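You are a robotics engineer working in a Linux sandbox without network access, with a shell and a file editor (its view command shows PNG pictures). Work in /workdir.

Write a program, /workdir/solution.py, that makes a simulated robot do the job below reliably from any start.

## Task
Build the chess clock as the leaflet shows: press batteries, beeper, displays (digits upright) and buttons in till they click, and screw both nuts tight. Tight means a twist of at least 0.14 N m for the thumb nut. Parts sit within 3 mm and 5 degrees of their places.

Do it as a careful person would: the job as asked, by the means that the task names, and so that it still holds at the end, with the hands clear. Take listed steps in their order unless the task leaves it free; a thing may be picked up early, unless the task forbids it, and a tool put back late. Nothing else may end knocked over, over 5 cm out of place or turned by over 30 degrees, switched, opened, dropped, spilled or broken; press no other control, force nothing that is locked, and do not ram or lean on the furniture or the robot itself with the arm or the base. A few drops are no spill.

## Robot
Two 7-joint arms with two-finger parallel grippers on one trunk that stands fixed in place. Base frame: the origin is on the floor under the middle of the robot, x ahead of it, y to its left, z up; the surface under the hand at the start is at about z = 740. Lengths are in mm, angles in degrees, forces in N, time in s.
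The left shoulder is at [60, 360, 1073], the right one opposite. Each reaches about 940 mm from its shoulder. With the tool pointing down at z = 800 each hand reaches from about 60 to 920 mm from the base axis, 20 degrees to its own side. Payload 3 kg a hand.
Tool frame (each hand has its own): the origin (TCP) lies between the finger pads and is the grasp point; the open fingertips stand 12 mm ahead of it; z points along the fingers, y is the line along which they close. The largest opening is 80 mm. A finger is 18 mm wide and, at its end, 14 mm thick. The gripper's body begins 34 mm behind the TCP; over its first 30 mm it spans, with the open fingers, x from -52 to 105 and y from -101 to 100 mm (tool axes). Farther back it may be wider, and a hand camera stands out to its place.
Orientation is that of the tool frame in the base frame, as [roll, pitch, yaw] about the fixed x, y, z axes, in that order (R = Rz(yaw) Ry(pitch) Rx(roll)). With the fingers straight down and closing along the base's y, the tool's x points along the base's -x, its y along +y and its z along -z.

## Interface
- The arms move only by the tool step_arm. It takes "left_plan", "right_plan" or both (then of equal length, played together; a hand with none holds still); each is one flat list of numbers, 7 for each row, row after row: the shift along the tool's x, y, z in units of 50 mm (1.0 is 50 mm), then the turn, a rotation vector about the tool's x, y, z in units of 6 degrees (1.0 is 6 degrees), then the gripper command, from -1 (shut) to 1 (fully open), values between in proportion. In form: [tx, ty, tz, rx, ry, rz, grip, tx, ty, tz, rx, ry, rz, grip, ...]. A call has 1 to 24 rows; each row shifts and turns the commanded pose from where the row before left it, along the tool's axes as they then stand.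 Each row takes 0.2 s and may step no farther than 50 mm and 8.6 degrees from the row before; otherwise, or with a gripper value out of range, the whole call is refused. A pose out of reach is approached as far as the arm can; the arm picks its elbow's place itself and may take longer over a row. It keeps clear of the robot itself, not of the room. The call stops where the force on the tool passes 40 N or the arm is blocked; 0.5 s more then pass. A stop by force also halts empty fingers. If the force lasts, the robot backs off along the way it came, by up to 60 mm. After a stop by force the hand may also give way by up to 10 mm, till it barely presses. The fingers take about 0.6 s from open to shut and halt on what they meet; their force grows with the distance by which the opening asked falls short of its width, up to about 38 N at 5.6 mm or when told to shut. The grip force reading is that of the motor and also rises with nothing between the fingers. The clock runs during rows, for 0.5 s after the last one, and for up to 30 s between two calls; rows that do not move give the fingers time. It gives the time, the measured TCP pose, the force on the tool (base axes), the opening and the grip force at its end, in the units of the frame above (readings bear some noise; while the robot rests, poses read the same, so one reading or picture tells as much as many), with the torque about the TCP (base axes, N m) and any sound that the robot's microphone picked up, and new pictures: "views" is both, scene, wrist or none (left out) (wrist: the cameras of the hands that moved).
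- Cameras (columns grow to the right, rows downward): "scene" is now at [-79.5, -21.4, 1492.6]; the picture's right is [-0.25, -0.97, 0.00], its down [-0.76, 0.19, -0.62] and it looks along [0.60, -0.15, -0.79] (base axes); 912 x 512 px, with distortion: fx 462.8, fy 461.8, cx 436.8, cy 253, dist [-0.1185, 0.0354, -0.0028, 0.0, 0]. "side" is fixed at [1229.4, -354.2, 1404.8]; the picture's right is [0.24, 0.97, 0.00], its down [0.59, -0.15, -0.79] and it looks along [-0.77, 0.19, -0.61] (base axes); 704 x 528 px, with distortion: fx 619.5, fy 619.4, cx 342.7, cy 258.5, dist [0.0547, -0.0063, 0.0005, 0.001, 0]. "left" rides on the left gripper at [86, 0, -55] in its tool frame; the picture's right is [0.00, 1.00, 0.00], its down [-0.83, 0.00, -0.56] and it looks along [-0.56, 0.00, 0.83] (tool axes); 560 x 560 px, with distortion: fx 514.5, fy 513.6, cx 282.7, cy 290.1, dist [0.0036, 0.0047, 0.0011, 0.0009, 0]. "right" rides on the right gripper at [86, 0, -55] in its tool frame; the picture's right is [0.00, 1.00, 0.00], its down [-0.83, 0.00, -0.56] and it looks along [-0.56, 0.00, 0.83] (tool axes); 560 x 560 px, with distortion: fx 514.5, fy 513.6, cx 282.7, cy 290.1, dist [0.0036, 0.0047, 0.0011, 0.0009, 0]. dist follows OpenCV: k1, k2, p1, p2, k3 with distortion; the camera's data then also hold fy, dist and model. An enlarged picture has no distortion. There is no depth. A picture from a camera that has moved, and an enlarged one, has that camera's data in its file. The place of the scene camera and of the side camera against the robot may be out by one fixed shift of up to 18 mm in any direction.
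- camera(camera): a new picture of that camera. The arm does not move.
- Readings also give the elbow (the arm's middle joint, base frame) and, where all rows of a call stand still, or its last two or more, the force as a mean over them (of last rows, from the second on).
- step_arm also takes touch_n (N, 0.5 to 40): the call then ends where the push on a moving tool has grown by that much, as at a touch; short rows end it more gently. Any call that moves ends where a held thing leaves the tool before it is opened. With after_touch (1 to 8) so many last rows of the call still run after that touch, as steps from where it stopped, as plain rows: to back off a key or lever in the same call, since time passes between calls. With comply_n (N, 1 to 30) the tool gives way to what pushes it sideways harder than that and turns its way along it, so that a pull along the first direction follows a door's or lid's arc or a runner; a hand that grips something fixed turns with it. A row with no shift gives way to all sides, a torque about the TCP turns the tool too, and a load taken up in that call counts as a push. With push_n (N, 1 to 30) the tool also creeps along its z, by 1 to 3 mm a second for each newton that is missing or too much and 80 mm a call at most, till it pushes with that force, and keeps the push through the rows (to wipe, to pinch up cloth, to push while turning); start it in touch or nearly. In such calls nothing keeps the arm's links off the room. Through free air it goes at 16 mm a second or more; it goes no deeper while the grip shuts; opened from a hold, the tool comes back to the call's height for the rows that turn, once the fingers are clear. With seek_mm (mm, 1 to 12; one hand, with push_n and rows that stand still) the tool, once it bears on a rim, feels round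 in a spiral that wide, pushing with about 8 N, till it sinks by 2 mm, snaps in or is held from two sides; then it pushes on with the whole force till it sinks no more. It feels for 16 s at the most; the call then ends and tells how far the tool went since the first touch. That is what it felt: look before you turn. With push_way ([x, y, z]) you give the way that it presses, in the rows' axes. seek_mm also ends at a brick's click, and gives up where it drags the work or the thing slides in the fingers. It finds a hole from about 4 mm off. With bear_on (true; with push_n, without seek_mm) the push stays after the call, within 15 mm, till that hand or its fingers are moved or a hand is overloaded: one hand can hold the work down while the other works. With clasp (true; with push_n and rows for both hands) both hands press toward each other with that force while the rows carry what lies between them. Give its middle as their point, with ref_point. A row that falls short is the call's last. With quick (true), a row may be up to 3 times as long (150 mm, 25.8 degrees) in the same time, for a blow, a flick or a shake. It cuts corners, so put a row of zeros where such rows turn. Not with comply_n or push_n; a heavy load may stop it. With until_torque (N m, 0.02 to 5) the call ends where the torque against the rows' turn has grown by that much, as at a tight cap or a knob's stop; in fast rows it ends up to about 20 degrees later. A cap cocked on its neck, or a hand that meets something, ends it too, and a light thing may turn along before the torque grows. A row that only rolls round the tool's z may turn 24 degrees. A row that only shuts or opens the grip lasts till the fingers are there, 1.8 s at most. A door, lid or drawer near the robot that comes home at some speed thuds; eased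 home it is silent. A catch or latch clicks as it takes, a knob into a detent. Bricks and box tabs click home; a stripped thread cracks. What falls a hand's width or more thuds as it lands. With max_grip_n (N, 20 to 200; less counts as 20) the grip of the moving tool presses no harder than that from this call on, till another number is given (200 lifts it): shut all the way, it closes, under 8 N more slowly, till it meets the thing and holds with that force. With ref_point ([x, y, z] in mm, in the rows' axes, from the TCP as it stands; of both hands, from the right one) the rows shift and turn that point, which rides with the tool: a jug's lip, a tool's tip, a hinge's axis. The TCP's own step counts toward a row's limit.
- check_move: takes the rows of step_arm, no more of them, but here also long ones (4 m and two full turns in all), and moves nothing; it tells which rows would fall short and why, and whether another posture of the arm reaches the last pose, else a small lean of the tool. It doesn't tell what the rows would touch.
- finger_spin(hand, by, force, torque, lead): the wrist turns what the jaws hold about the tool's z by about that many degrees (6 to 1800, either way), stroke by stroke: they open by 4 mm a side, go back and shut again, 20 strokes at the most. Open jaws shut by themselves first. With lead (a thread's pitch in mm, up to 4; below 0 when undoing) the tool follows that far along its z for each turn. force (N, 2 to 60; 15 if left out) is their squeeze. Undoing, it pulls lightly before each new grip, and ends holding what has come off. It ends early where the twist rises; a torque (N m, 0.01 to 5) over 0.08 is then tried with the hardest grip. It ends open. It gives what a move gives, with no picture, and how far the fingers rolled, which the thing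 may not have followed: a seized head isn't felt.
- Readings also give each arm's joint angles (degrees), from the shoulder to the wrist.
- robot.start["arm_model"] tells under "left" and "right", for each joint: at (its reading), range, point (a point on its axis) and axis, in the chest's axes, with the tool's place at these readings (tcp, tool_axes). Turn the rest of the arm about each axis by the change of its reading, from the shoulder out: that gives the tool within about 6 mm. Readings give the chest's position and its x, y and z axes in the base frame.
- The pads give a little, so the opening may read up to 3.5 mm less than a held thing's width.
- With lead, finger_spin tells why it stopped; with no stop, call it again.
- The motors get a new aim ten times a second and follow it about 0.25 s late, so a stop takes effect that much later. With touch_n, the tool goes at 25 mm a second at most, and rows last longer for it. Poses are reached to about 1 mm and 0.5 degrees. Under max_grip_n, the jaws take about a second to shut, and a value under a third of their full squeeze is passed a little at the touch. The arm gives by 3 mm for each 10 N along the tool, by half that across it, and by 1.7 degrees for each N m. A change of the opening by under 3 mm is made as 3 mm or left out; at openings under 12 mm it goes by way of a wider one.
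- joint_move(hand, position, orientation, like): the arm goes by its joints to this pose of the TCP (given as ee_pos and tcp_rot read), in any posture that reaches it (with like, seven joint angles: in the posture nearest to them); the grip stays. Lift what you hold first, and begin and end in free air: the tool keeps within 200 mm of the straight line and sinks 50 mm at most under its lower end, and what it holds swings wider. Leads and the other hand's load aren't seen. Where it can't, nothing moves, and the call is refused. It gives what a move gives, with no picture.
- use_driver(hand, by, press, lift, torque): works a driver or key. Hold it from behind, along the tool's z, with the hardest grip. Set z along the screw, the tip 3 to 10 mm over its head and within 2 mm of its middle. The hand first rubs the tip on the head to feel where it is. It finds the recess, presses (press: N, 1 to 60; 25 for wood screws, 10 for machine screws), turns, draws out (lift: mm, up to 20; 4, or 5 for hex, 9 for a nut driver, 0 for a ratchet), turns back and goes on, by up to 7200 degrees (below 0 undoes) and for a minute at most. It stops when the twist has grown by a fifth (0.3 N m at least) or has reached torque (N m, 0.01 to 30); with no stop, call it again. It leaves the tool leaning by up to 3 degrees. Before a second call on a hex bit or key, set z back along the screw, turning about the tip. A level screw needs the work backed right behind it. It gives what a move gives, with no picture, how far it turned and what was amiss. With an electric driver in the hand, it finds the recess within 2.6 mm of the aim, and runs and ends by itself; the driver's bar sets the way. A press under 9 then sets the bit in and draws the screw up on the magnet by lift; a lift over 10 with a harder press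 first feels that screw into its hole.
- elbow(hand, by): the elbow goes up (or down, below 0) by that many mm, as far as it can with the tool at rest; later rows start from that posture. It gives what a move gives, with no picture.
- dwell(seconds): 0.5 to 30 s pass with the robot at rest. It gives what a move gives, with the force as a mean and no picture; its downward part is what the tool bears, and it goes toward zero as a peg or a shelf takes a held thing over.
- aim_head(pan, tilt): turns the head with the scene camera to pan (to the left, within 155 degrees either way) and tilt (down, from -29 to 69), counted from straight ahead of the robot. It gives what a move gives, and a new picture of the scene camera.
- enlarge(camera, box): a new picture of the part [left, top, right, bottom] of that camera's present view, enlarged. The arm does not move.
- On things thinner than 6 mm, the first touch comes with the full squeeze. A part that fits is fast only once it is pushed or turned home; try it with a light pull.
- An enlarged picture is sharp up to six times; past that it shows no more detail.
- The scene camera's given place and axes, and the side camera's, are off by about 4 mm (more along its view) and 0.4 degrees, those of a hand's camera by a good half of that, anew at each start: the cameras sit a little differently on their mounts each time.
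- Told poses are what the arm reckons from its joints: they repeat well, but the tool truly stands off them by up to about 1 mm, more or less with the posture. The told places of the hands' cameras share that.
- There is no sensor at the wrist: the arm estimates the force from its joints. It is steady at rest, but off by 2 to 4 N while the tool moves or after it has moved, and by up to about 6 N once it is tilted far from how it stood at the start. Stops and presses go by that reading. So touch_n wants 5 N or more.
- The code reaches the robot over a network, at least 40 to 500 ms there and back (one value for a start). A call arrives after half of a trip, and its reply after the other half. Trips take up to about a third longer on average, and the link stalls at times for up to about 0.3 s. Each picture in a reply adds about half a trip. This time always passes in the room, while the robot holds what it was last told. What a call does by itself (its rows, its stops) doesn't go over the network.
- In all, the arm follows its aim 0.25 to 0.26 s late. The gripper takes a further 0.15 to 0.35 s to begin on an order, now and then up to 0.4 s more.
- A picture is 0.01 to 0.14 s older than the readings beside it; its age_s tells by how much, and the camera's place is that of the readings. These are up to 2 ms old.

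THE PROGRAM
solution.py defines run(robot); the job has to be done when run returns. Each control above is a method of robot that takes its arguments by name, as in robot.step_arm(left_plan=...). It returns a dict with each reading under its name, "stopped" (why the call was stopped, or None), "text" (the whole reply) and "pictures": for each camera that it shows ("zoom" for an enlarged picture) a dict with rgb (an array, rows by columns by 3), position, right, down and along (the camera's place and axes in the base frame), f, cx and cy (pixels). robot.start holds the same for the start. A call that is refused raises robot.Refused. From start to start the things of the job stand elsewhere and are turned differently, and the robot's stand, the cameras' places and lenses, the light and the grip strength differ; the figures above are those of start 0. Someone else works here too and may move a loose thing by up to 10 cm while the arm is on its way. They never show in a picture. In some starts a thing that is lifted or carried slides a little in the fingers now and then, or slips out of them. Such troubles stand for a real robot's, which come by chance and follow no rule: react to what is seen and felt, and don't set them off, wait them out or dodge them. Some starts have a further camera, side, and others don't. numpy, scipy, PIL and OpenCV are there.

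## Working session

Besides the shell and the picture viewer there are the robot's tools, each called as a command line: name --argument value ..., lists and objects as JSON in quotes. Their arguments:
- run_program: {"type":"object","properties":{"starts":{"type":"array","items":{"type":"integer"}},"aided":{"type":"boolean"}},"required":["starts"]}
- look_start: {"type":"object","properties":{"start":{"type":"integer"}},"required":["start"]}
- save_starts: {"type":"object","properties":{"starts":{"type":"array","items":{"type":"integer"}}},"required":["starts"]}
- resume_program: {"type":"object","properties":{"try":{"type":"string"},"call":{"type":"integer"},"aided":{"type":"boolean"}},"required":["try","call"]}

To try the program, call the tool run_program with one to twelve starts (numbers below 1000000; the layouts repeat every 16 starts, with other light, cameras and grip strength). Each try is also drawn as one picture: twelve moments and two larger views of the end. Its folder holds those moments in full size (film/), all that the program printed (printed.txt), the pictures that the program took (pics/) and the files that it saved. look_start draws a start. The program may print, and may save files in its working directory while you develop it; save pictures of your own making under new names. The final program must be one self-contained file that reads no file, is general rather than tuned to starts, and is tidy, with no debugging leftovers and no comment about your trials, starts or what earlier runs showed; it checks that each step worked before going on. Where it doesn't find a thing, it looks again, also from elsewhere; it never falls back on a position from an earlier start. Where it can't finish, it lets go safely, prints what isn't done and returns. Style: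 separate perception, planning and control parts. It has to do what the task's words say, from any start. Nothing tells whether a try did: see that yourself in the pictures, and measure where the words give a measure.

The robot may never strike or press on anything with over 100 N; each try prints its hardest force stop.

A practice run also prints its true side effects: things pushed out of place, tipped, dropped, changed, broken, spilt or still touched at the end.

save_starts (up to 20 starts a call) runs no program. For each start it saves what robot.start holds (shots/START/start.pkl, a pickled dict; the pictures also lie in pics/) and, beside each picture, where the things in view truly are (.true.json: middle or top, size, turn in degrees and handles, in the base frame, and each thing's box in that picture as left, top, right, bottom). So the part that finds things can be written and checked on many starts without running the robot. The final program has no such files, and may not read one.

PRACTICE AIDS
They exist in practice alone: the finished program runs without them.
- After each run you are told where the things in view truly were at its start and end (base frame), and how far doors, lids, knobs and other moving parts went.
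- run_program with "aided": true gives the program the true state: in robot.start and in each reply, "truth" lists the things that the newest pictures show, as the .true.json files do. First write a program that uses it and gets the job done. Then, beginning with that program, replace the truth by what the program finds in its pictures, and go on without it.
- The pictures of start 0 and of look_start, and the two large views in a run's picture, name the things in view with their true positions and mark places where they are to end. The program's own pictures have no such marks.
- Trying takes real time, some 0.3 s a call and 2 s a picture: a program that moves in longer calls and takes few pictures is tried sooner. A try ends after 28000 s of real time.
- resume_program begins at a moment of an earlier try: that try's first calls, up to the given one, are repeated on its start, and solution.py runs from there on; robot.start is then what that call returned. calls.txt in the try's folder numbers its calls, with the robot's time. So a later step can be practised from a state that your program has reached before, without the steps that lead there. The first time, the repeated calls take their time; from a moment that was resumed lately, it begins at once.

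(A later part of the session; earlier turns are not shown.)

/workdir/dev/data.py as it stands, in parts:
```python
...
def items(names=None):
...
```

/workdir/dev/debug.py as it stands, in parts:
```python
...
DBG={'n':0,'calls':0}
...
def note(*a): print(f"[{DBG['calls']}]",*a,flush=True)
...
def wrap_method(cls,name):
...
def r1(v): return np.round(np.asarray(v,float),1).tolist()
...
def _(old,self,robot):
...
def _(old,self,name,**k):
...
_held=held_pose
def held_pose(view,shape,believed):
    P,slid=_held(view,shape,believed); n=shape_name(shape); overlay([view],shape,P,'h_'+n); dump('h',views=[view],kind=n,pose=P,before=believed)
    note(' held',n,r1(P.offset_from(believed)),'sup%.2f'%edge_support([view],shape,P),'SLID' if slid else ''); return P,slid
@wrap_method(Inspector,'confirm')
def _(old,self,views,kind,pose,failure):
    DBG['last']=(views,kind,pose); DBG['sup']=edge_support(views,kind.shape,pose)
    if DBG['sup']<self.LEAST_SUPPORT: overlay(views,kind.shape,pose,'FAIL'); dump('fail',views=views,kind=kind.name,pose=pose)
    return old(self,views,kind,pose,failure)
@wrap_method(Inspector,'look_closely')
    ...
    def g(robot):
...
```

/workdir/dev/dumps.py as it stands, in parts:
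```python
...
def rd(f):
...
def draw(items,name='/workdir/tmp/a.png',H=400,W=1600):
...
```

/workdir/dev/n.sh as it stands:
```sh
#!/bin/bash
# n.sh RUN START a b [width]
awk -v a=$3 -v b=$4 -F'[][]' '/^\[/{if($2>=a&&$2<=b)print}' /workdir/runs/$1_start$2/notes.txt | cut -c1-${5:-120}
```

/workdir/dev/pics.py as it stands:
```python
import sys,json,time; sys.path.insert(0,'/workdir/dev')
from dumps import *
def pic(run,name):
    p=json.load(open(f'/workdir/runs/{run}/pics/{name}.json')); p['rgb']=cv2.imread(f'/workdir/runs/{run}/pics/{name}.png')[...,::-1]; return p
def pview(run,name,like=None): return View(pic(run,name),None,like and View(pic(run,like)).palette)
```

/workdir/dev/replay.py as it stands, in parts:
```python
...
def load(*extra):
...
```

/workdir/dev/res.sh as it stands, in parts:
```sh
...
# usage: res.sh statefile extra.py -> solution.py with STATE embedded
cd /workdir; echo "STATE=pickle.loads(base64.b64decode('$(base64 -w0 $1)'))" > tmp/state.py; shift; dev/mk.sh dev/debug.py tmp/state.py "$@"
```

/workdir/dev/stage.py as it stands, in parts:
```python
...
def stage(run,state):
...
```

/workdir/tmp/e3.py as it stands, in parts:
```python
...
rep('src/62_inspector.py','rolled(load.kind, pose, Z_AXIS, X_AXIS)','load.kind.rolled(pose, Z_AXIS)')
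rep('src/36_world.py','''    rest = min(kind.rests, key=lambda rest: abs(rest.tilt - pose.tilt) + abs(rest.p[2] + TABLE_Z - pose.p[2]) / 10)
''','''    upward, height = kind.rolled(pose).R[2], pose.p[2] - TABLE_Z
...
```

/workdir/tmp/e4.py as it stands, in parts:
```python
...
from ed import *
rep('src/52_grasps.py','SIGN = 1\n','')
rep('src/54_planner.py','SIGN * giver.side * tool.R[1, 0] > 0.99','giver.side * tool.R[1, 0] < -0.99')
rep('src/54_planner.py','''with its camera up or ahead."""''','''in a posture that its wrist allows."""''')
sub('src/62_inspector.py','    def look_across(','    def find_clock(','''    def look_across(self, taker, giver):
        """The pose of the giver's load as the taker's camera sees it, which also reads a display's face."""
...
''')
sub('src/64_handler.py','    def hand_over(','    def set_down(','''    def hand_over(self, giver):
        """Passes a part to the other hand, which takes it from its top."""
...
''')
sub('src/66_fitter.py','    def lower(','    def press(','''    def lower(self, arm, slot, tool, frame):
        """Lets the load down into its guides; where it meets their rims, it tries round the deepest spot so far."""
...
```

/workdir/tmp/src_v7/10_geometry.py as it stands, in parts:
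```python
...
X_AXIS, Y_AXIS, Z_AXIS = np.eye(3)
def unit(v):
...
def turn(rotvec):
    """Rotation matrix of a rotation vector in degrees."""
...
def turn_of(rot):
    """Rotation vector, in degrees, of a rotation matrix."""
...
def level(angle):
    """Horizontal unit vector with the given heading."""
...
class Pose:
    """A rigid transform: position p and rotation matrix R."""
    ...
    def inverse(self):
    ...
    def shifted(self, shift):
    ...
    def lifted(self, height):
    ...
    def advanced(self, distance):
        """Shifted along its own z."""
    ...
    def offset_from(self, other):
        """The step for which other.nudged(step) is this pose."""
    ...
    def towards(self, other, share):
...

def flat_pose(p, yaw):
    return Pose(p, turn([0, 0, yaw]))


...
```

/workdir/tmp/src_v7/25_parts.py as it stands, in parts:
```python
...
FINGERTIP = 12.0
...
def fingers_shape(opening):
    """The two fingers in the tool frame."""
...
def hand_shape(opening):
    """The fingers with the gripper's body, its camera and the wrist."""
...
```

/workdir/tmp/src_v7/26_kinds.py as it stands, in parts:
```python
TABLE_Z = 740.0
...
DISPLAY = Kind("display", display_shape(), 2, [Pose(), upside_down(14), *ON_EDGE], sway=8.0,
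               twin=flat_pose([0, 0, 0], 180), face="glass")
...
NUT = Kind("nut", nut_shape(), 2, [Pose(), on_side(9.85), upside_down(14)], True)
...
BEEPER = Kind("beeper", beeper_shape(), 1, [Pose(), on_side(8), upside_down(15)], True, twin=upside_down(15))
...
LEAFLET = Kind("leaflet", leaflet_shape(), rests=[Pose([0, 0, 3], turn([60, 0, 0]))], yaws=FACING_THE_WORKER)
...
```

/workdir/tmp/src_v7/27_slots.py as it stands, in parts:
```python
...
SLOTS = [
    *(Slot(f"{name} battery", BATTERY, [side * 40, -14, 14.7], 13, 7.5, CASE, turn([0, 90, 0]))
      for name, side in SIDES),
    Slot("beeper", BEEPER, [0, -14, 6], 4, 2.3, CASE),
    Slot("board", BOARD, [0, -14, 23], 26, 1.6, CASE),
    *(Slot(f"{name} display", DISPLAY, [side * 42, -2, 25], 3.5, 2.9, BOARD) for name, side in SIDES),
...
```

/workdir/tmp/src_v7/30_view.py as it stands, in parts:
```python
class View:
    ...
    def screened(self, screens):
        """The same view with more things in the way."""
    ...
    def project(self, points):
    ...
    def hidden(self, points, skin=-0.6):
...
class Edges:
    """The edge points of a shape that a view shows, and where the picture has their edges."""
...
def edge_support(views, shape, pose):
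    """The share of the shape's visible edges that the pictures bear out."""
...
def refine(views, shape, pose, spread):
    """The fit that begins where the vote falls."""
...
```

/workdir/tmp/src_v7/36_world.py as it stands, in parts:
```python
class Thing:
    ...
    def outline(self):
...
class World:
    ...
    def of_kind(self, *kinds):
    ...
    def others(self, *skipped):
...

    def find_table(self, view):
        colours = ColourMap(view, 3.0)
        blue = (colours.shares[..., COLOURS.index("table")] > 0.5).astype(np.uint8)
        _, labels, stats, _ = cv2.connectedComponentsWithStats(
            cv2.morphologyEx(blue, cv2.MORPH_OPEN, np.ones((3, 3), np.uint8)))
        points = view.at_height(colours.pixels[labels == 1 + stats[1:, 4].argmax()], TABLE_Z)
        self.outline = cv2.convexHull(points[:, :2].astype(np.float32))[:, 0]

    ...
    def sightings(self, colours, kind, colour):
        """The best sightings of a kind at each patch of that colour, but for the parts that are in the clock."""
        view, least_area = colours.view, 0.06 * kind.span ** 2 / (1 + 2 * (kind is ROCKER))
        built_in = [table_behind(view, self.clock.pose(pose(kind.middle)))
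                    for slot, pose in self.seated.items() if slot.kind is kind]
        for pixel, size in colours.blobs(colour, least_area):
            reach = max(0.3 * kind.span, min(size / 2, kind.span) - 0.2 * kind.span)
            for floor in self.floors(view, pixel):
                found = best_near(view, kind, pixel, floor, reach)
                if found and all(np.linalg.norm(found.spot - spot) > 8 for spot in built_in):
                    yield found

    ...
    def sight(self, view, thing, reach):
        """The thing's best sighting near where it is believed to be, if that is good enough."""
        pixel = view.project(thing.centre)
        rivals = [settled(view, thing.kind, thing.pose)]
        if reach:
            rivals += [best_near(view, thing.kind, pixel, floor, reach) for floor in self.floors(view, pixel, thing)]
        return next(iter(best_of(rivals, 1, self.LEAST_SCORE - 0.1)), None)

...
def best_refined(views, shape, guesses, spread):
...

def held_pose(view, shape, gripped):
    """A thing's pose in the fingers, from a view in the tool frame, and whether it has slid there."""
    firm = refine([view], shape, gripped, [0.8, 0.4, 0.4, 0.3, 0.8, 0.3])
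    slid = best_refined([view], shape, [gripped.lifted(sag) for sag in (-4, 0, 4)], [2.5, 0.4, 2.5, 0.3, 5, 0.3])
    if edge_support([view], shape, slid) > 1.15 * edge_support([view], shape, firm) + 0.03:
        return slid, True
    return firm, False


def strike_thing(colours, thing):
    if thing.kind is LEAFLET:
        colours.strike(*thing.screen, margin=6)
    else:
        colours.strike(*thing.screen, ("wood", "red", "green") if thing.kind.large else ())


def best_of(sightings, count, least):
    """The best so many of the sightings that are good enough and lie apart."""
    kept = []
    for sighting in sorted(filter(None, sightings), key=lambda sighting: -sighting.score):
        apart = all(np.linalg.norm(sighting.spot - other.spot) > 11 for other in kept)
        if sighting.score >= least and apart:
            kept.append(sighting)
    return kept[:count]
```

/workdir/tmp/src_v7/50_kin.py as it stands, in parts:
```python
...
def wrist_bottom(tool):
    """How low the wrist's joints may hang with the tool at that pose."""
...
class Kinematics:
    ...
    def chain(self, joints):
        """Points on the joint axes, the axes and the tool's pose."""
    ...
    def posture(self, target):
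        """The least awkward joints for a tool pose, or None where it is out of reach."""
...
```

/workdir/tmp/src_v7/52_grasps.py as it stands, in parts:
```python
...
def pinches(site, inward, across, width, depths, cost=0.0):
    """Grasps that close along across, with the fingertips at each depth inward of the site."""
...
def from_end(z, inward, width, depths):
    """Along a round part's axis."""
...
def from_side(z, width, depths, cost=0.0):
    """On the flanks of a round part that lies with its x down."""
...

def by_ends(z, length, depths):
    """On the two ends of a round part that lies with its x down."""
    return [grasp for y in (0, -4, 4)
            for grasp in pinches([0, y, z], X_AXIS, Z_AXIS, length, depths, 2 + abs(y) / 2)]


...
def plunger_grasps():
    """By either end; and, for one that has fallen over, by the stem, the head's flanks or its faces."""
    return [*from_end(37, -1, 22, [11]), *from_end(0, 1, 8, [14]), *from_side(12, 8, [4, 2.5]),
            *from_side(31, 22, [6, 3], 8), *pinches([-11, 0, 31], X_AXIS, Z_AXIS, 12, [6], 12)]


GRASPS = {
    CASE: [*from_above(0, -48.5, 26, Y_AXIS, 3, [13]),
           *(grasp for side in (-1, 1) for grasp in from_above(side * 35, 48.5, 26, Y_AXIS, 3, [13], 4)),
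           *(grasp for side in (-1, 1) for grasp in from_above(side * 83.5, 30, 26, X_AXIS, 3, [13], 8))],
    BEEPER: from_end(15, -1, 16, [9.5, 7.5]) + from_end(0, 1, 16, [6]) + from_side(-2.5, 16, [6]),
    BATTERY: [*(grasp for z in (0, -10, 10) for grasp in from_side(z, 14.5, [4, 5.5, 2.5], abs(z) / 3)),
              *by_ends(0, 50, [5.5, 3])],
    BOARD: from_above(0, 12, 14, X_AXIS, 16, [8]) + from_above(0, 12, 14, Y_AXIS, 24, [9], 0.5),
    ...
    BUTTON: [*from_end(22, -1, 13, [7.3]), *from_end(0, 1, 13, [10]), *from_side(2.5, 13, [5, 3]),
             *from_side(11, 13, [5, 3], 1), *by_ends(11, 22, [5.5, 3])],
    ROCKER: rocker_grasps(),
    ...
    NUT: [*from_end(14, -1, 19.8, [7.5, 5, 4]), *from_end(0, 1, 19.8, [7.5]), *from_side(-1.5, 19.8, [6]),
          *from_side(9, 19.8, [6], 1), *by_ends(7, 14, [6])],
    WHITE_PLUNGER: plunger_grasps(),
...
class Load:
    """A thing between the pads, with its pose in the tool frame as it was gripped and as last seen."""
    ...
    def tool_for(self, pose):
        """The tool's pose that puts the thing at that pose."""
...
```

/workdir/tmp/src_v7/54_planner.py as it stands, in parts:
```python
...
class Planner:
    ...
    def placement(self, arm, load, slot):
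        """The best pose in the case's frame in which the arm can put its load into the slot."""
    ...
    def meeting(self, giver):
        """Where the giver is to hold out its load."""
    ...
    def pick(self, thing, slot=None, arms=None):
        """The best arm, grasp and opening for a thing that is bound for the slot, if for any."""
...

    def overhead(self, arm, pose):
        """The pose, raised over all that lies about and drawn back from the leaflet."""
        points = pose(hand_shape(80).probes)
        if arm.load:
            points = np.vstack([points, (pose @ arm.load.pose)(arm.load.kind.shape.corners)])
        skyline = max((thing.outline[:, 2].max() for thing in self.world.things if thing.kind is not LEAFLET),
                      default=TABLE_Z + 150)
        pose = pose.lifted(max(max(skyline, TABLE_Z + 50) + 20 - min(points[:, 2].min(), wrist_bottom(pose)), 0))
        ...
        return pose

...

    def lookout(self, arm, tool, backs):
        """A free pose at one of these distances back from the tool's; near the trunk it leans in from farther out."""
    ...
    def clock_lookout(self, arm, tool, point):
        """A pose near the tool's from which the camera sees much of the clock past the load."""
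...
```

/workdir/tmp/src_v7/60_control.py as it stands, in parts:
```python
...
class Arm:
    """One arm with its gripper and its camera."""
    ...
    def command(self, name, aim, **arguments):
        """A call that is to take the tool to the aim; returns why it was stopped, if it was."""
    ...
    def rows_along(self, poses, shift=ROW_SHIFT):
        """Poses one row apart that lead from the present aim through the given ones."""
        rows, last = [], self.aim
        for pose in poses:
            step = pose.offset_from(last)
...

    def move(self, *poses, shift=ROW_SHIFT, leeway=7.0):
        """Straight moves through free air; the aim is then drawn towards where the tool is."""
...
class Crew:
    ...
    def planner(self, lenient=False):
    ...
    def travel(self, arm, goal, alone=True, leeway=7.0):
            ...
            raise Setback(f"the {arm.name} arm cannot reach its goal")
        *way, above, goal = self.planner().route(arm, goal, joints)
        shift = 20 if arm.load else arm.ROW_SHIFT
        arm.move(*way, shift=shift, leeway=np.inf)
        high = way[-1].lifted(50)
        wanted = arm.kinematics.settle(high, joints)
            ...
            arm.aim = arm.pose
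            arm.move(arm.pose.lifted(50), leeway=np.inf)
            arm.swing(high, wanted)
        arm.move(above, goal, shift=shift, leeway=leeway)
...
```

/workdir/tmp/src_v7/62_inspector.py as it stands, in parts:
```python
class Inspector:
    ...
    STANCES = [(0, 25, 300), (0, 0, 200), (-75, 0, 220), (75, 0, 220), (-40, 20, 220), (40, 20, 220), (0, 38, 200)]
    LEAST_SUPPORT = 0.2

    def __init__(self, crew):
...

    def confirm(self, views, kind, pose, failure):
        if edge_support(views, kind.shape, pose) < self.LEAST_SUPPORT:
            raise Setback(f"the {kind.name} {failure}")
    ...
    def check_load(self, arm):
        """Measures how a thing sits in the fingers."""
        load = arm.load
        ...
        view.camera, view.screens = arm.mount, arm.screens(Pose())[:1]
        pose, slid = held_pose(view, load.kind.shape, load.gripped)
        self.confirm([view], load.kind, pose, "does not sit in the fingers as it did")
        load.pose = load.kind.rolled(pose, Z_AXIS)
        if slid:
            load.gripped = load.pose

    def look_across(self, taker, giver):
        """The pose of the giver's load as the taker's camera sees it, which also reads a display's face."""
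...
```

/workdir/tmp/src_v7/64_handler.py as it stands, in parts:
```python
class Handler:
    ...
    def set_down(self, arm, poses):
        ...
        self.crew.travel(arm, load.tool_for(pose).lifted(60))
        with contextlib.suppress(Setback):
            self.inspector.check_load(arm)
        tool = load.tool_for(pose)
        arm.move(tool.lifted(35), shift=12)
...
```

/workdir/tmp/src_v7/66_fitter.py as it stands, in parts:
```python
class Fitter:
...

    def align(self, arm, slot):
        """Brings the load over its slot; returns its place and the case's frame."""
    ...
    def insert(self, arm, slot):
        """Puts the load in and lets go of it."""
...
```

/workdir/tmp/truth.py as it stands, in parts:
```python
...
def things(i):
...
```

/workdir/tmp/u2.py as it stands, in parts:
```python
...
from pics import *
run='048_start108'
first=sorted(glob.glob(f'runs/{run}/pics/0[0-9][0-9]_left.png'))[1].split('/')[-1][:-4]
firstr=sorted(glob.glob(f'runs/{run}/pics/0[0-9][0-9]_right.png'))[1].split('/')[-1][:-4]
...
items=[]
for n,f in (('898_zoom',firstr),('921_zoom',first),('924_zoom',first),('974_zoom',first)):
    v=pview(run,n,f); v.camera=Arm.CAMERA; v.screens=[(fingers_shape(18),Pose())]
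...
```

```bash
cd /workdir; cat > tmp/e10.py <<'E'
import sys; sys.path.insert(0,'dev'); from ed import *
W='src/36_world.py'
rep(W,'''    def find_table(self, view):''','''    def plausible(self, view, kind, sighting):
        """Whether there is a sighting, and not one of a small part inside or behind a large one."""
        if sighting is None or kind.large:
            return sighting is not None
        screens = [thing.screen for thing in self.things if thing.kind.large]
        return view.screened(screens).hidden(sighting.pose(kind.shape.points)).mean() < 0.85

    def find_table(self, view):''')
rep(W,"if found and all(np.linalg.norm(found.spot - spot) > 8 for spot in built_in):",
      "if self.plausible(view, kind, found) and all(np.linalg.norm(found.spot - at) > 8 for at in built_in):")
rep(W,"        return next(iter(best_of(rivals, 1, self.LEAST_SCORE - 0.1)), None)",
"""        rivals = [rival for rival in rivals if self.plausible(view, thing.kind, rival)]
        return next(iter(best_of(rivals, 1, self.LEAST_SCORE - 0.1)), None)""")
rep(W,"sorted(filter(None, sightings), key","sorted(sightings, key")
sub(W,'def held_pose(','def strike_thing','''def held_pose(view, kind, gripped):
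    """A thing's pose in the fingers, from a view in the tool frame, and whether it has slid there."""
    def support(pose):
        return edge_support([view], kind.shape, pose)

    sagged = [gripped.lifted(sag) for sag in (-4, 0, 4)]
    pivot = Pose([0, 0, FINGERTIP / 2])
    twisted = [pivot @ Pose([x, 0, z], turn([0, angle, 0])) @ pivot.inverse() @ gripped
               for x, z, angle in itertools.product((-6, 0, 6), (-6, 0, 6), range(-48, 49, 16))]
    pose = firm = refine([view], kind.shape, gripped, [0.8, 0.4, 0.4, 0.3, 0.8, 0.3])
    for guesses in (sagged, twisted):
        slid = best_refined([view], kind.shape, guesses, [2.5, 0.4, 2.5, 0.3, 5, 0.3])
        if support(slid) > 1.15 * support(pose) + 0.03:
            pose = slid
        if kind.large or support(pose) > 0.6:
            break
    return pose, pose is not firm


''')
I='src/62_inspector.py'
rep(I,"held_pose(view, load.kind.shape, load.gripped)","held_pose(view, load.kind, load.gripped)")
rep('dev/debug.py',"def held_pose(view,shape,believed):\n    P,slid=_held(view,shape,believed);","def held_pose(view,kind,believed):\n    shape=kind.shape; P,slid=_held(view,kind,believed);")
E
python tmp/e10.py; cat > tmp/u5.py <<'E'
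import sys; sys.path.insert(0,'/workdir/dev')
from pics import *
raw=g['_held']; items=[]
for f in ['042_start63/d0596_h','042_start67/d0088_h','042_start67/d0127_h']:
    d=rd(f'runs/{f}.pkl'); v=d['views'][0]; t=time.time(); P,s=raw(v,d['K'],d['before']); print(f,r1(P.offset_from(d['before'])),edge_support([v],d['K'].shape,P),s,time.time()-t); items.append((v,d['K'].shape,P,f))
run='048_start108'
first=sorted(glob.glob(f'runs/{run}/pics/0[0-9][0-9]_left.png'))[1].split('/')[-1][:-4]
B=Pose([0,0,18.5],turn([0,180,0]))
for n in ('921_zoom','924_zoom','974_zoom'):
    v=pview(run,n,first); v.camera=Arm.CAMERA.shifted([0,1.3,0]); v.screens=[(fingers_shape(18),Pose())]
    P,s=raw(v,NUT,B); print(n,r1(P.offset_from(B)),edge_support([v],NUT.shape,P),edge_support([v],NUT.shape,refine([v],NUT.shape,B,[0.8, 0.4, 0.4, 0.3, 0.8, 0.3]))); items.append((v,NUT.shape,P,n))
v=pview(run,'898_zoom','046_right'); v.camera=Arm.CAMERA; v.screens=[(fingers_shape(18),Pose())]
c=v.project
res=[(np.linalg.norm(np.array([v.project(gr.pose.inverse()(NUT.shape.corners)).min(0),v.project(gr.pose.inverse()(NUT.shape.corners)).max(0)]).mean(0)-v.size/2),i) for i,gr in enumerate(GRASPS[NUT])]
for e,i in sorted(res)[:60]:
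    B=GRASPS[NUT][i].pose.inverse()
    if abs(B.R[0,2])>.85 and B.R[0,2]<0:
        P,s=raw(v,NUT,B); print('898',round(e),r1(B.p),r1(B.R[:,2]),r1(P.offset_from(B)),edge_support([v],NUT.shape,P)); items.append((v,NUT.shape,P,'898'))
draw(items[:10],H=320)
E
python tmp/u5.py
```

```text
042_start63/d0596_h [-6.9, -0.2, -0.5, 0.3, -22.4, 0.0] 0.8287799528359796 True 1.9884254932403564
042_start67/d0088_h [7.1, -0.0, 5.6, -0.1, 38.2, 0.0] 0.3838156513901016 True 2.1537983417510986
042_start67/d0127_h [-8.0, -0.0, -5.7, -0.0, -57.8, 0.0] 0.5005723761120456 True 1.6602041721343994
921_zoom [1.0, -0.1, 5.5, -0.1, 34.3, 0.0] 0.6730182898821403 0.3396312706803
924_zoom [0.9, -0.1, 5.5, -0.1, 34.6, 0.0] 0.6423012249855863 0.22875610425434637
974_zoom [3.7, 0.5, 2.7, -0.1, 51.9, 0.0] 0.7790753787150015 0.3047485091251649
898 13 [8.2, 0.0, 5.8] [-0.9, 0.0, 0.4] [-10.7, -0.8, 3.1, -0.0, -59.7, 0.0] 0.6201736537207843
898 15 [8.2, 0.0, 13.1] [-0.9, 0.0, -0.4] [-11.3, -0.8, -3.9, -0.0, -13.6, 0.0] 0.6561008540635853
898 19 [8.8, 0.0, 9.7] [-1.0, 0.0, -0.2] [-6.5, 0.1, -5.9, -0.0, -39.2, 0.0] 0.563453264174918
898 21 [8.8, 0.0, 5.9] [-1.0, 0.0, 0.2] [-9.5, -0.8, 1.3, 0.0, -53.8, -0.0] 0.6046421245697328
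```

View /workdir/tmp/a.png

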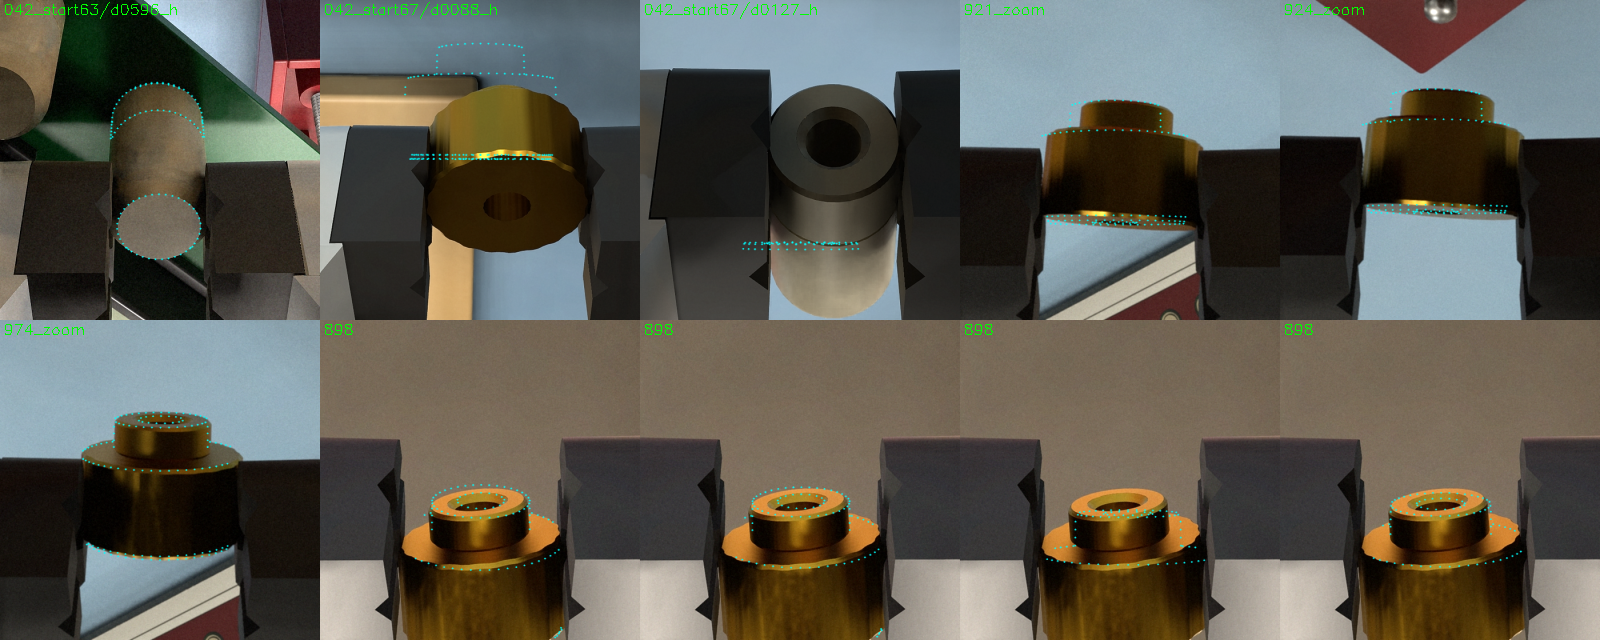

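```bash
cd /workdir; cat > tmp/u6.py <<'E'
import sys; sys.path.insert(0,'/workdir/dev')
from pics import *
items=[]
for f in ['042_start67/d0088_h','042_start67/d0127_h']:
    d=rd(f'runs/{f}.pkl'); v=d['views'][0]; B=d['before']; print(f,r1(B.p),r1(B.R[:,2]),len(Edges(v,d['K'].shape,B))); items.append((v,d['K'].shape,B,f))
draw(items,H=320,W=640)
E
python tmp/u6.py; dev/n.sh 042 67 66 135 120
```

```text
042_start67/d0088_h [-0.3, -0.0, 18.5] [0.0, 0.0, -1.0] 126
042_start67/d0127_h [1.9, 0.0, 7.2] [-1.0, 0.0, 0.0] 107
[68]  survey unseen []
[68]  pick nut left 2 [617.6, -78.7, 747.0]
[75]  measured nut [623.8, -79.8, 746.4] tilt0.0 d [0.5, -0.8, -0.6] sup [0.75, 0.61]
[78]  close [-0.3, 0.2, -0.1, 0.0, 0.0, -0.0] sup0.76
[83]  grip left nut 18.9 at [-0.3, -0.0, 18.5] err [0.2, 0.1, 0.0, 0.1, 0.3, -0.4]
[88]  held nut [-0.2, 0.2, -0.0, 0.0, -0.1, 0.0] sup0.19 
[88]  SB the nut does not sit in the fingers as it did
[90]    ! step_arm  stopped in row 1 (left hand): the held thing left the tool; the commanded pose is now the measured o
[90]  SB the left arm was stopped: stopped in row 1 (left hand): the held thing left the tool; the commanded pose is now
[93]  swing [18.7, -32.2, -37.1, 147.3, -21.8, 61.2, -3.0] [-19.8, -25.3, -0.8, 147.8, -0.4, 57.5, -20.4]
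[108]  survey unseen []
[108]  pick button left 1 [587.1, 20.5, 746.4]
[115]  measured button [591.5, 17.7, 745.8] tilt90.0 d [-0.0, -0.2, -0.4] sup [0.92, 0.92]
[118]  close [0.1, 0.0, 0.0, 0.0, -0.0, 0.0] sup0.94
[123]  grip left button 12.2 at [1.9, 0.0, 7.2] err [0.7, 0.1, -0.2, -0.2, -0.1, -0.1]
[127]  held button [-0.6, 0.3, -0.2, -0.0, -0.1, 0.0] sup0.28 
[131]  DOWN button left at [770.  160.  746.5], turned -60.0, tilted 90.0
[131]  pick case left 1 [744.5, -31.7, 765.6]
```

View /workdir/tmp/a.png

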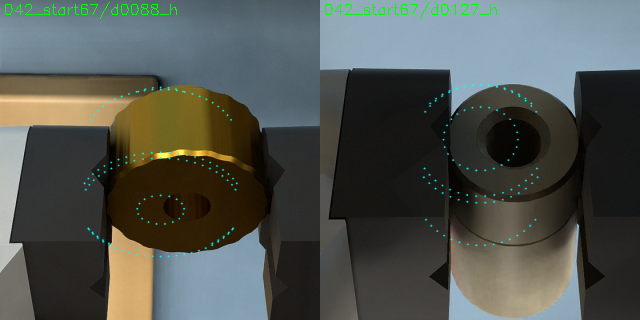

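```bash
cd /workdir; cat > tmp/e11.py <<'E'
import sys; sys.path.insert(0,'dev'); from ed import *
W='src/36_world.py'
sub(W,'def held_pose(','def strike_thing','''def held_pose(view, kind, gripped):
    """A thing's pose in the fingers, from a view in the tool frame, and whether it has slid there."""
    shape, pivot = kind.shape, Pose([0, 0, FINGERTIP / 2])
    enough = 0.6 * len(Edges(view, shape, gripped)) + 1

    def support(pose):
        return edge_support([view], shape, pose) * min(len(Edges(view, shape, pose)) / enough, 1)

    sagged = [gripped.lifted(sag) for sag in (-4, 0, 4)]
    twisted = [pivot @ Pose([x, 0, z], turn([0, angle, 0])) @ pivot.inverse() @ gripped
               for x, z, angle in itertools.product((-6, 0, 6), (-6, 0, 6), range(-48, 49, 16))]
    pose = firm = refine([view], shape, gripped, [0.8, 0.4, 0.4, 0.3, 0.8, 0.3])
    for guesses in (sagged, twisted):
        slid = max((refine([view], shape, guess, [2.5, 0.4, 2.5, 0.3, 5, 0.3]) for guess in guesses), key=support)
        if support(slid) > 1.15 * support(pose) + 0.03:
            pose = slid
        if kind.large or support(pose) > 0.55:
            break
    return pose, pose is not firm


''')
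I='src/62_inspector.py'
rep(I,"    LEAST_SUPPORT = 0.2\n","")
rep(I,'''    def confirm(self, views, kind, pose, failure):
        if edge_support(views, kind.shape, pose) < self.LEAST_SUPPORT:''','''    def confirm(self, views, kind, pose, failure, least=0.2):
        if edge_support(views, kind.shape, pose) < least:''')
rep(I,'''"does not sit in the fingers as it did")''','''"does not sit in the fingers as it did", 0.2 if load.kind.large else 0.4)''')
rep('dev/debug.py',"def _(old,self,views,kind,pose,failure):","def _(old,self,views,kind,pose,failure,least=0.2):")
rep('dev/debug.py',"<self.LEAST_SUPPORT:","<least:")
rep('dev/debug.py',"return old(self,views,kind,pose,failure)","return old(self,views,kind,pose,failure,least)")
H='src/64_handler.py'
rep(H,'''        with contextlib.suppress(Setback):
            self.inspector.check_load(arm)
''','''        if arm.calibrated:
            with contextlib.suppress(Setback):
                self.inspector.check_load(arm)
''')
F='src/66_fitter.py'
rep(F,'''    def align(self, arm, slot):''','''    def check_load(self, arm, slot):
        """Measures how the load sits in the fingers, and makes sure that it can still go in so."""
        if self.inspector.check_load(arm):
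            self.placement(arm, slot)

    def align(self, arm, slot):''')
s=open(F).read(); i=s.index("    def align"); s=s[:i]+s[i:].replace("self.inspector.check_load(arm)","self.check_load(arm, slot)"); open(F,'w').write(s)
rep(I,'"""Measures how a thing sits in the fingers."""','"""Measures how a thing sits in the fingers; tells whether it has slid."""')
rep(I,"            load.gripped = load.pose\n","            load.gripped = load.pose\n        return slid\n")

G='src/52_grasps.py'
rep(G,'''def by_ends(z, length, depths):''','''def slantwise(sites, width):
    """On the flanks of a round part, from any slant: for one that has fallen into a tight corner."""
    return [grasp for z, roll in itertools.product(sites, (0, -12, 12, -24, 24))
            for grasp in pinches([0, 0, z], level(roll), level(roll + 90), width, [4, 2.2], 30 + abs(roll) / 6)]


def by_ends(z, length, depths):''')
rep(G,"*pinches([-11, 0, 31], X_AXIS, Z_AXIS, 12, [6], 12)]","*pinches([-11, 0, 31], X_AXIS, Z_AXIS, 12, [6], 12), *slantwise([31], 22)]")
rep(G,"    BEEPER: from_end(15, -1, 16, [9.5, 7.5]) + from_end(0, 1, 16, [6]) + from_side(-2.5, 16, [6]),",
"""    BEEPER: [*from_end(15, -1, 16, [9.5, 7.5]), *from_end(0, 1, 16, [6]), *from_side(-2.5, 16, [6]),
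             *by_ends(7.5, 15, [5.5, 3]), *slantwise((0, 7.5, 15), 16)],""")
rep(G,"*by_ends(0, 50, [5.5, 3])],","*by_ends(0, 50, [5.5, 3]), *slantwise(range(-21, 22, 7), 14.5)],")
rep(G,"*by_ends(11, 22, [5.5, 3])],","*by_ends(11, 22, [5.5, 3]), *slantwise((1, 11, 20), 13)],")
rep(G,"*by_ends(7, 14, [6])],","*by_ends(7, 14, [6]), *slantwise((4, 9, 14), 19.8)],")

P='src/54_planner.py'
sub(P,"    def overhead(self, arm, pose):","    def lookout(self",'''    def extent(self, arm, pose):
        """Points on the hand and its load, with the tool at that pose."""
        points = pose(hand_shape(80).probes)
        if arm.load:
            points = np.vstack([points, (pose @ arm.load.pose)(arm.load.kind.shape.corners)])
        return points

    def off_leaflet(self, pose):
        for leaflet in self.world.of_kind(LEAFLET):
            normal = leaflet.pose.R[:, 2]
            ahead = (pose.p - leaflet.pose.p) @ normal
            pose = pose.shifted(unit(normal * [1, 1, 0]) * max(125 - ahead, 0) / np.linalg.norm(normal[:2]))
        return pose

    def overhead(self, arm, pose):
        """The pose, raised over all that lies about and drawn back from the leaflet."""
        skyline = max((thing.outline[:, 2].max() for thing in self.world.things if thing.kind is not LEAFLET),
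                      default=TABLE_Z + 150)
        lowest = min(self.extent(arm, pose)[:, 2].min(), wrist_bottom(pose))
        return self.off_leaflet(pose.lifted(max(max(skyline, TABLE_Z + 50) + 20 - lowest, 0)))

    def least_height(self, arm, pose):
        """How low the tool may be there, for the hand and its load to clear what lies under them."""
        points = self.extent(arm, pose)
        ground = np.full(len(points), TABLE_Z + 22)
        for thing in self.world.others(*self.world.of_kind(LEAFLET)):
            low, high = thing.outline.min(0), thing.outline.max(0)
            over = ((points > low - 25) & (points < high + 25))[:, :2].all(1)
            ground[over] = np.maximum(ground[over], high[2])
        return pose.p[2] + max((ground + 12 - points[:, 2]).max(), TABLE_Z + 70 - wrist_bottom(pose))

    def skimming(self, arm, way):
        """The same way, but as low as is safe, and no lower than the hand is now."""
        poses = subdivided(way, 20, 8)
        heights = [max(self.least_height(arm, pose), arm.aim.p[2]) for pose in poses]
        return [self.off_leaflet(pose.lifted(max(heights[max(index - 1, 0):index + 2]) - pose.p[2]))
                for index, pose in enumerate(poses)]

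    def route(self, arm, goal, joints):
        """Poses that lead over everything to the goal, turning the way that the joints allow.

        A round part is carried low, as it would bounce and roll far if it fell from a height.
        """
        start, end = self.overhead(arm, arm.aim), self.overhead(arm, goal)
        change = joints - arm.joints
        count = int(np.abs(change).max() / 30) + 1
        between = [Pose(start.towards(end, share).p, arm.kinematics.chain(arm.joints + change * share)[2].R)
                   for share in np.arange(1, count) / count]
        way = [start, *(self.overhead(arm, pose) for pose in between), end]
        if arm.load and arm.load.kind.round:
            way = self.skimming(arm, way)
        return [arm.aim.lifted(way[0].p[2] - arm.aim.p[2]), *way, goal.lifted(way[-1].p[2] - goal.p[2]), goal]

''')
rep('src/10_geometry.py',"def flat_pose(p, yaw):",'''def subdivided(poses, shift, angle):
    """The poses with so many between them that no step is longer, or turns farther, than that."""
    steps = [poses[0]]
    for last, pose in itertools.pairwise(poses):
        step = pose.offset_from(last)
        count = int(max(np.linalg.norm(step[:3]) / shift, np.linalg.norm(step[3:]) / angle)) + 1
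        steps += [last.towards(pose, (index + 1) / count) for index in range(count)]
    return steps


def flat_pose(p, yaw):''')
C='src/60_control.py'
sub(C,"        rows, last = [], self.aim\n","    def move(self","        return subdivided([self.aim, *poses], shift, self.ROW_TURN)[1:]\n\n")
rep(C,'''        *way, above, goal = self.planner().route(arm, goal, joints)
''','''        planner = self.planner()
        *way, above, goal = planner.route(arm, goal, joints)
''')
rep(C,"high = way[-1].lifted(50)","high = planner.overhead(arm, way[-1]).lifted(50)")
rep(C,"arm.move(arm.pose.lifted(50), leeway=np.inf)\n            arm.swing","arm.move(planner.overhead(arm, arm.pose).lifted(50), leeway=np.inf)\n            arm.swing")
E
python tmp/e11.py; python dev/unused.py; sed -n '/def travel/,/def bring_over/p' src/60_control.py; python - <<'E'
import sys; sys.path.insert(0,'/workdir/dev')
from dumps import *
print({k.name:len(v) for k,v in GRASPS.items()})
E
```

```text
long calibrate 36
    def travel(self, arm, goal, alone=True, leeway=7.0):
        """Takes the hand up, across and down to a pose; the other arm makes way first.

        A load is carried slowly, and swung into another posture only if the arm is in a strait.
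        """
        if alone:
            self.park(self.planner().other(arm))
        joints = arm.kinematics.posture(goal)
        if joints is None:
            raise Setback(f"the {arm.name} arm cannot reach its goal")
        planner = self.planner()
        *way, above, goal = planner.route(arm, goal, joints)
        shift = 20 if arm.load else arm.ROW_SHIFT
        arm.move(*way, shift=shift, leeway=np.inf)
        high = planner.overhead(arm, way[-1]).lifted(50)
        wanted = arm.kinematics.settle(high, joints)
        if wanted is not None and (arm.lag > 5 or np.abs(arm.joints - wanted).max() > (70 if arm.load else 30)):
            arm.aim = arm.pose
            arm.move(planner.overhead(arm, arm.pose).lifted(50), leeway=np.inf)
            arm.swing(high, wanted)
        arm.move(above, goal, shift=shift, leeway=leeway)

    def bring_over(self, point, opening, height, skew=0.0):
{'case': 50, 'beeper': 526, 'battery': 370, 'board': 20, 'display': 170, 'button': 412, 'rocker bar': 32, 'cover': 40, 'nut': 554, 'white plunger': 310, 'black plunger': 310}
```

```bash
cd /workdir; cat > tmp/e12.py <<'E'
import sys; sys.path.insert(0,'dev'); from ed import *
P='src/54_planner.py'
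sub(P,"    def off_leaflet(self, pose):","    def lookout(self",'''    def overhead(self, arm, pose):
        """The pose, raised over all that lies about and drawn back from the leaflet."""
        skyline = max((thing.outline[:, 2].max() for thing in self.world.things if thing.kind is not LEAFLET),
                      default=TABLE_Z + 150)
        lowest = min(self.extent(arm, pose)[:, 2].min(), wrist_bottom(pose))
        pose = pose.lifted(max(max(skyline, TABLE_Z + 50) + 20 - lowest, 0))
        for leaflet in self.world.of_kind(LEAFLET):
            normal = leaflet.pose.R[:, 2]
            ahead = (pose.p - leaflet.pose.p) @ normal
            pose = pose.shifted(unit(normal * [1, 1, 0]) * max(125 - ahead, 0) / np.linalg.norm(normal[:2]))
        return pose

    def leeway_below(self, arm, pose):
        """How far the tool may sink from that pose, with the hand and its load still clear of what is under them."""
        points = self.extent(arm, pose)
        gaps = [points[:, 2] - TABLE_Z - 22, [wrist_bottom(pose) - TABLE_Z - 58]]
        for thing in self.world.things:
            if thing.kind is LEAFLET:
                gaps.append((thing.pose.inverse()(points)[:, 2] - 25) / thing.pose.R[2, 2])
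            else:
                low, high = thing.outline.min(0), thing.outline.max(0)
                over = ((points > low - 25) & (points < high + 25))[:, :2].all(1)
                gaps.append(points[over, 2] - high[2])
        return max(np.concatenate(gaps).min() - 12, 0)

    def skimming(self, arm, way):
        """The same way, but as low as is safe, and no lower than the hand is now."""
        poses = subdivided(way, 20, 8)
        heights = [max(pose.p[2] - self.leeway_below(arm, pose), arm.aim.p[2]) for pose in poses]
        return [pose.lifted(max(heights[max(index - 1, 0):index + 2]) - pose.p[2]) for index, pose in enumerate(poses)]

    def route(self, arm, goal, joints):
        """Poses that lead over everything to the goal, turning the way that the joints allow.

        A round part is carried low, as it would bounce and roll far if it fell from a height.
        """
        start, end = self.overhead(arm, arm.aim), self.overhead(arm, goal)
        change = joints - arm.joints
        count = int(np.abs(change).max() / 30) + 1
        between = [Pose(start.towards(end, share).p, arm.kinematics.chain(arm.joints + change * share)[2].R)
                   for share in np.arange(1, count) / count]
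        way = [arm.aim.lifted(start.p[2] - arm.aim.p[2]), start, *(self.overhead(arm, pose) for pose in between),
               end, goal.lifted(end.p[2] - goal.p[2])]
        return [*(self.skimming(arm, way) if arm.load and arm.load.kind.round else way), goal]

''')
rep('src/52_grasps.py',"width, [4, 2.2], 30","width, [4, 7, 2.2], 30")
E
python tmp/e12.py; cat > tmp/stress.py <<'E'

# ---- stress layer: forced drops during carries
import random as _random
_rng=_random.Random()
@wrap_method(Handler,'pick_up')
def _(old,self,things,slot=None):
    DBG['slip']=None
    arm=old(self,things,slot); k=arm.load.kind
    if 'seed' not in DBG: DBG['seed']=1; _rng.seed(str(r1(self.world.clock.pose.p)))
    if slot and (k.round or k is DISPLAY) and _rng.random()<P_DROP: DBG['slip']=_rng.randint(2,26)
    return arm
_play=Arm.play
def _stress_play(self,poses,**options):
    n=DBG.get('slip')
    if n is None or not self.load or options: return _play(self,poses,**options)
    if len(poses)<=n: DBG['slip']=n-len(poses); return _play(self,poses,**options)
    DBG['slip']=None; first=max(0,n-20)
    if first:
        s=_play(self,poses[:first])
        if s: return s
    part=poses[first:n+4]; plan=[]
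    for i,(last,pose) in enumerate(zip([self.aim,*part],part)):
        step=last.inverse()@pose; o=0 if first+i<n else min(self.load.width+5,80)
        plan+=[float(v) for v in (*step.p/50,*turn_of(step.R)/6,o/40-1)]
    kind=self.load.kind; self.opening=min(self.load.width+5,80)
    self.command('step_arm',part[-1],**{f'{self.name}_plan':plan}); self.load=None; self.aim=self.pose
    at=poses[min(n+1,len(poses)-1)].p; W=DBG['job'].world
    note(' DROP',kind.name,r1(at-[0,0,740]),'clock frame',r1(W.clock.pose.inverse()(at)[:2]))
    return 'forced drop: the held thing left the tool'
Arm.play=_stress_play
P_DROP=0.4
E
dev/mk.sh dev/debug.py tmp/first.py tmp/stress.py; python - <<'E'
import sys; sys.path.insert(0,'/workdir/dev')
from stage import *
job=stage('047_start64','*_begun'[1:]) if 0 else None
f=sorted(glob.glob('/workdir/runs/047_start64/s*_begun.pkl'))[0]; job=stage('047_start64',f.split('/s')[-1][:4])
P=job.crew.planner(); W=job.world
for slot in SLOTS[:3]+SLOTS[6:7]+SLOTS[12:13]+SLOTS[-1:]:
  for t in W.of_kind(slot.kind):
    t0=time.time(); pk=job.crew.planner(True).pick(t,slot); t1=time.time(); arm=pk.arm; arm.load=Load(t,pk.grasp.pose.inverse(),pk.grasp.width); arm.aim=pk.tool.advanced(-30); W.things.remove(t)
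    arm.link.readings[arm.name+'_joint angles']=arm.kinematics.posture(arm.aim); arm.link.readings[arm.name+'_grip_width']=15
    pl=P.placement(arm,arm.load,slot)
    goal=P.clock_lookout(arm,arm.load.tool_for(W.clock.pose@pl.pose),W.clock.pose(pl.pose.p)) if pl else P.meeting(arm).tool
    t2=time.time(); R=P.route(arm,goal,arm.kinematics.posture(goal)); print(t.kind.name,bool(pl),'%.1f %.1f'%(t1-t0,time.time()-t2),[int(p.p[2]-740) for p in R]); arm.load=None; W.things.append(t)
E
```

```text
battery True 0.1 0.0 [61, 61, 61, 76, 76, 76, 76, 76, 76, 76, 76, 76, 76, 76, 76, 152]
battery True 0.0 0.0 [49, 72, 73, 75, 75, 76, 76, 76, 76, 76, 76, 76, 76, 152]
battery True 0.0 0.0 [61, 61, 61, 76, 76, 76, 76, 76, 76, 76, 76, 76, 76, 76, 76, 112]
battery True 0.0 0.0 [49, 72, 73, 75, 76, 76, 76, 76, 76, 76, 76, 112]
beeper True 1.2 0.0 [53, 53, 53, 53, 72, 72, 72, 80, 80, 80, 80, 80, 80, 80, 80, 115]
button False 0.3 0.0 [47, 50, 54, 56, 59, 61, 65, 86, 92, 92, 92, 91, 89, 87, 84, 80, 75, 130]
button False 0.5 0.0 [53, 53, 53, 53, 53, 53, 60, 63, 63, 64, 64, 64, 64, 64, 74, 77, 77, 77, 77, 89, 95, 101, 101, 101, 130]Traceback (most recent call last):
  File "<stdin>", line 11, in <module>
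  File "/workdir/src/54_planner.py", line 118, in meeting
    lean = -angle_between(taking.tool.R[:, 2], Z_AXIS) / 2
                          ^^^^^^^^^^^
AttributeError: 'NoneType' object has no attribute 'tool'
```

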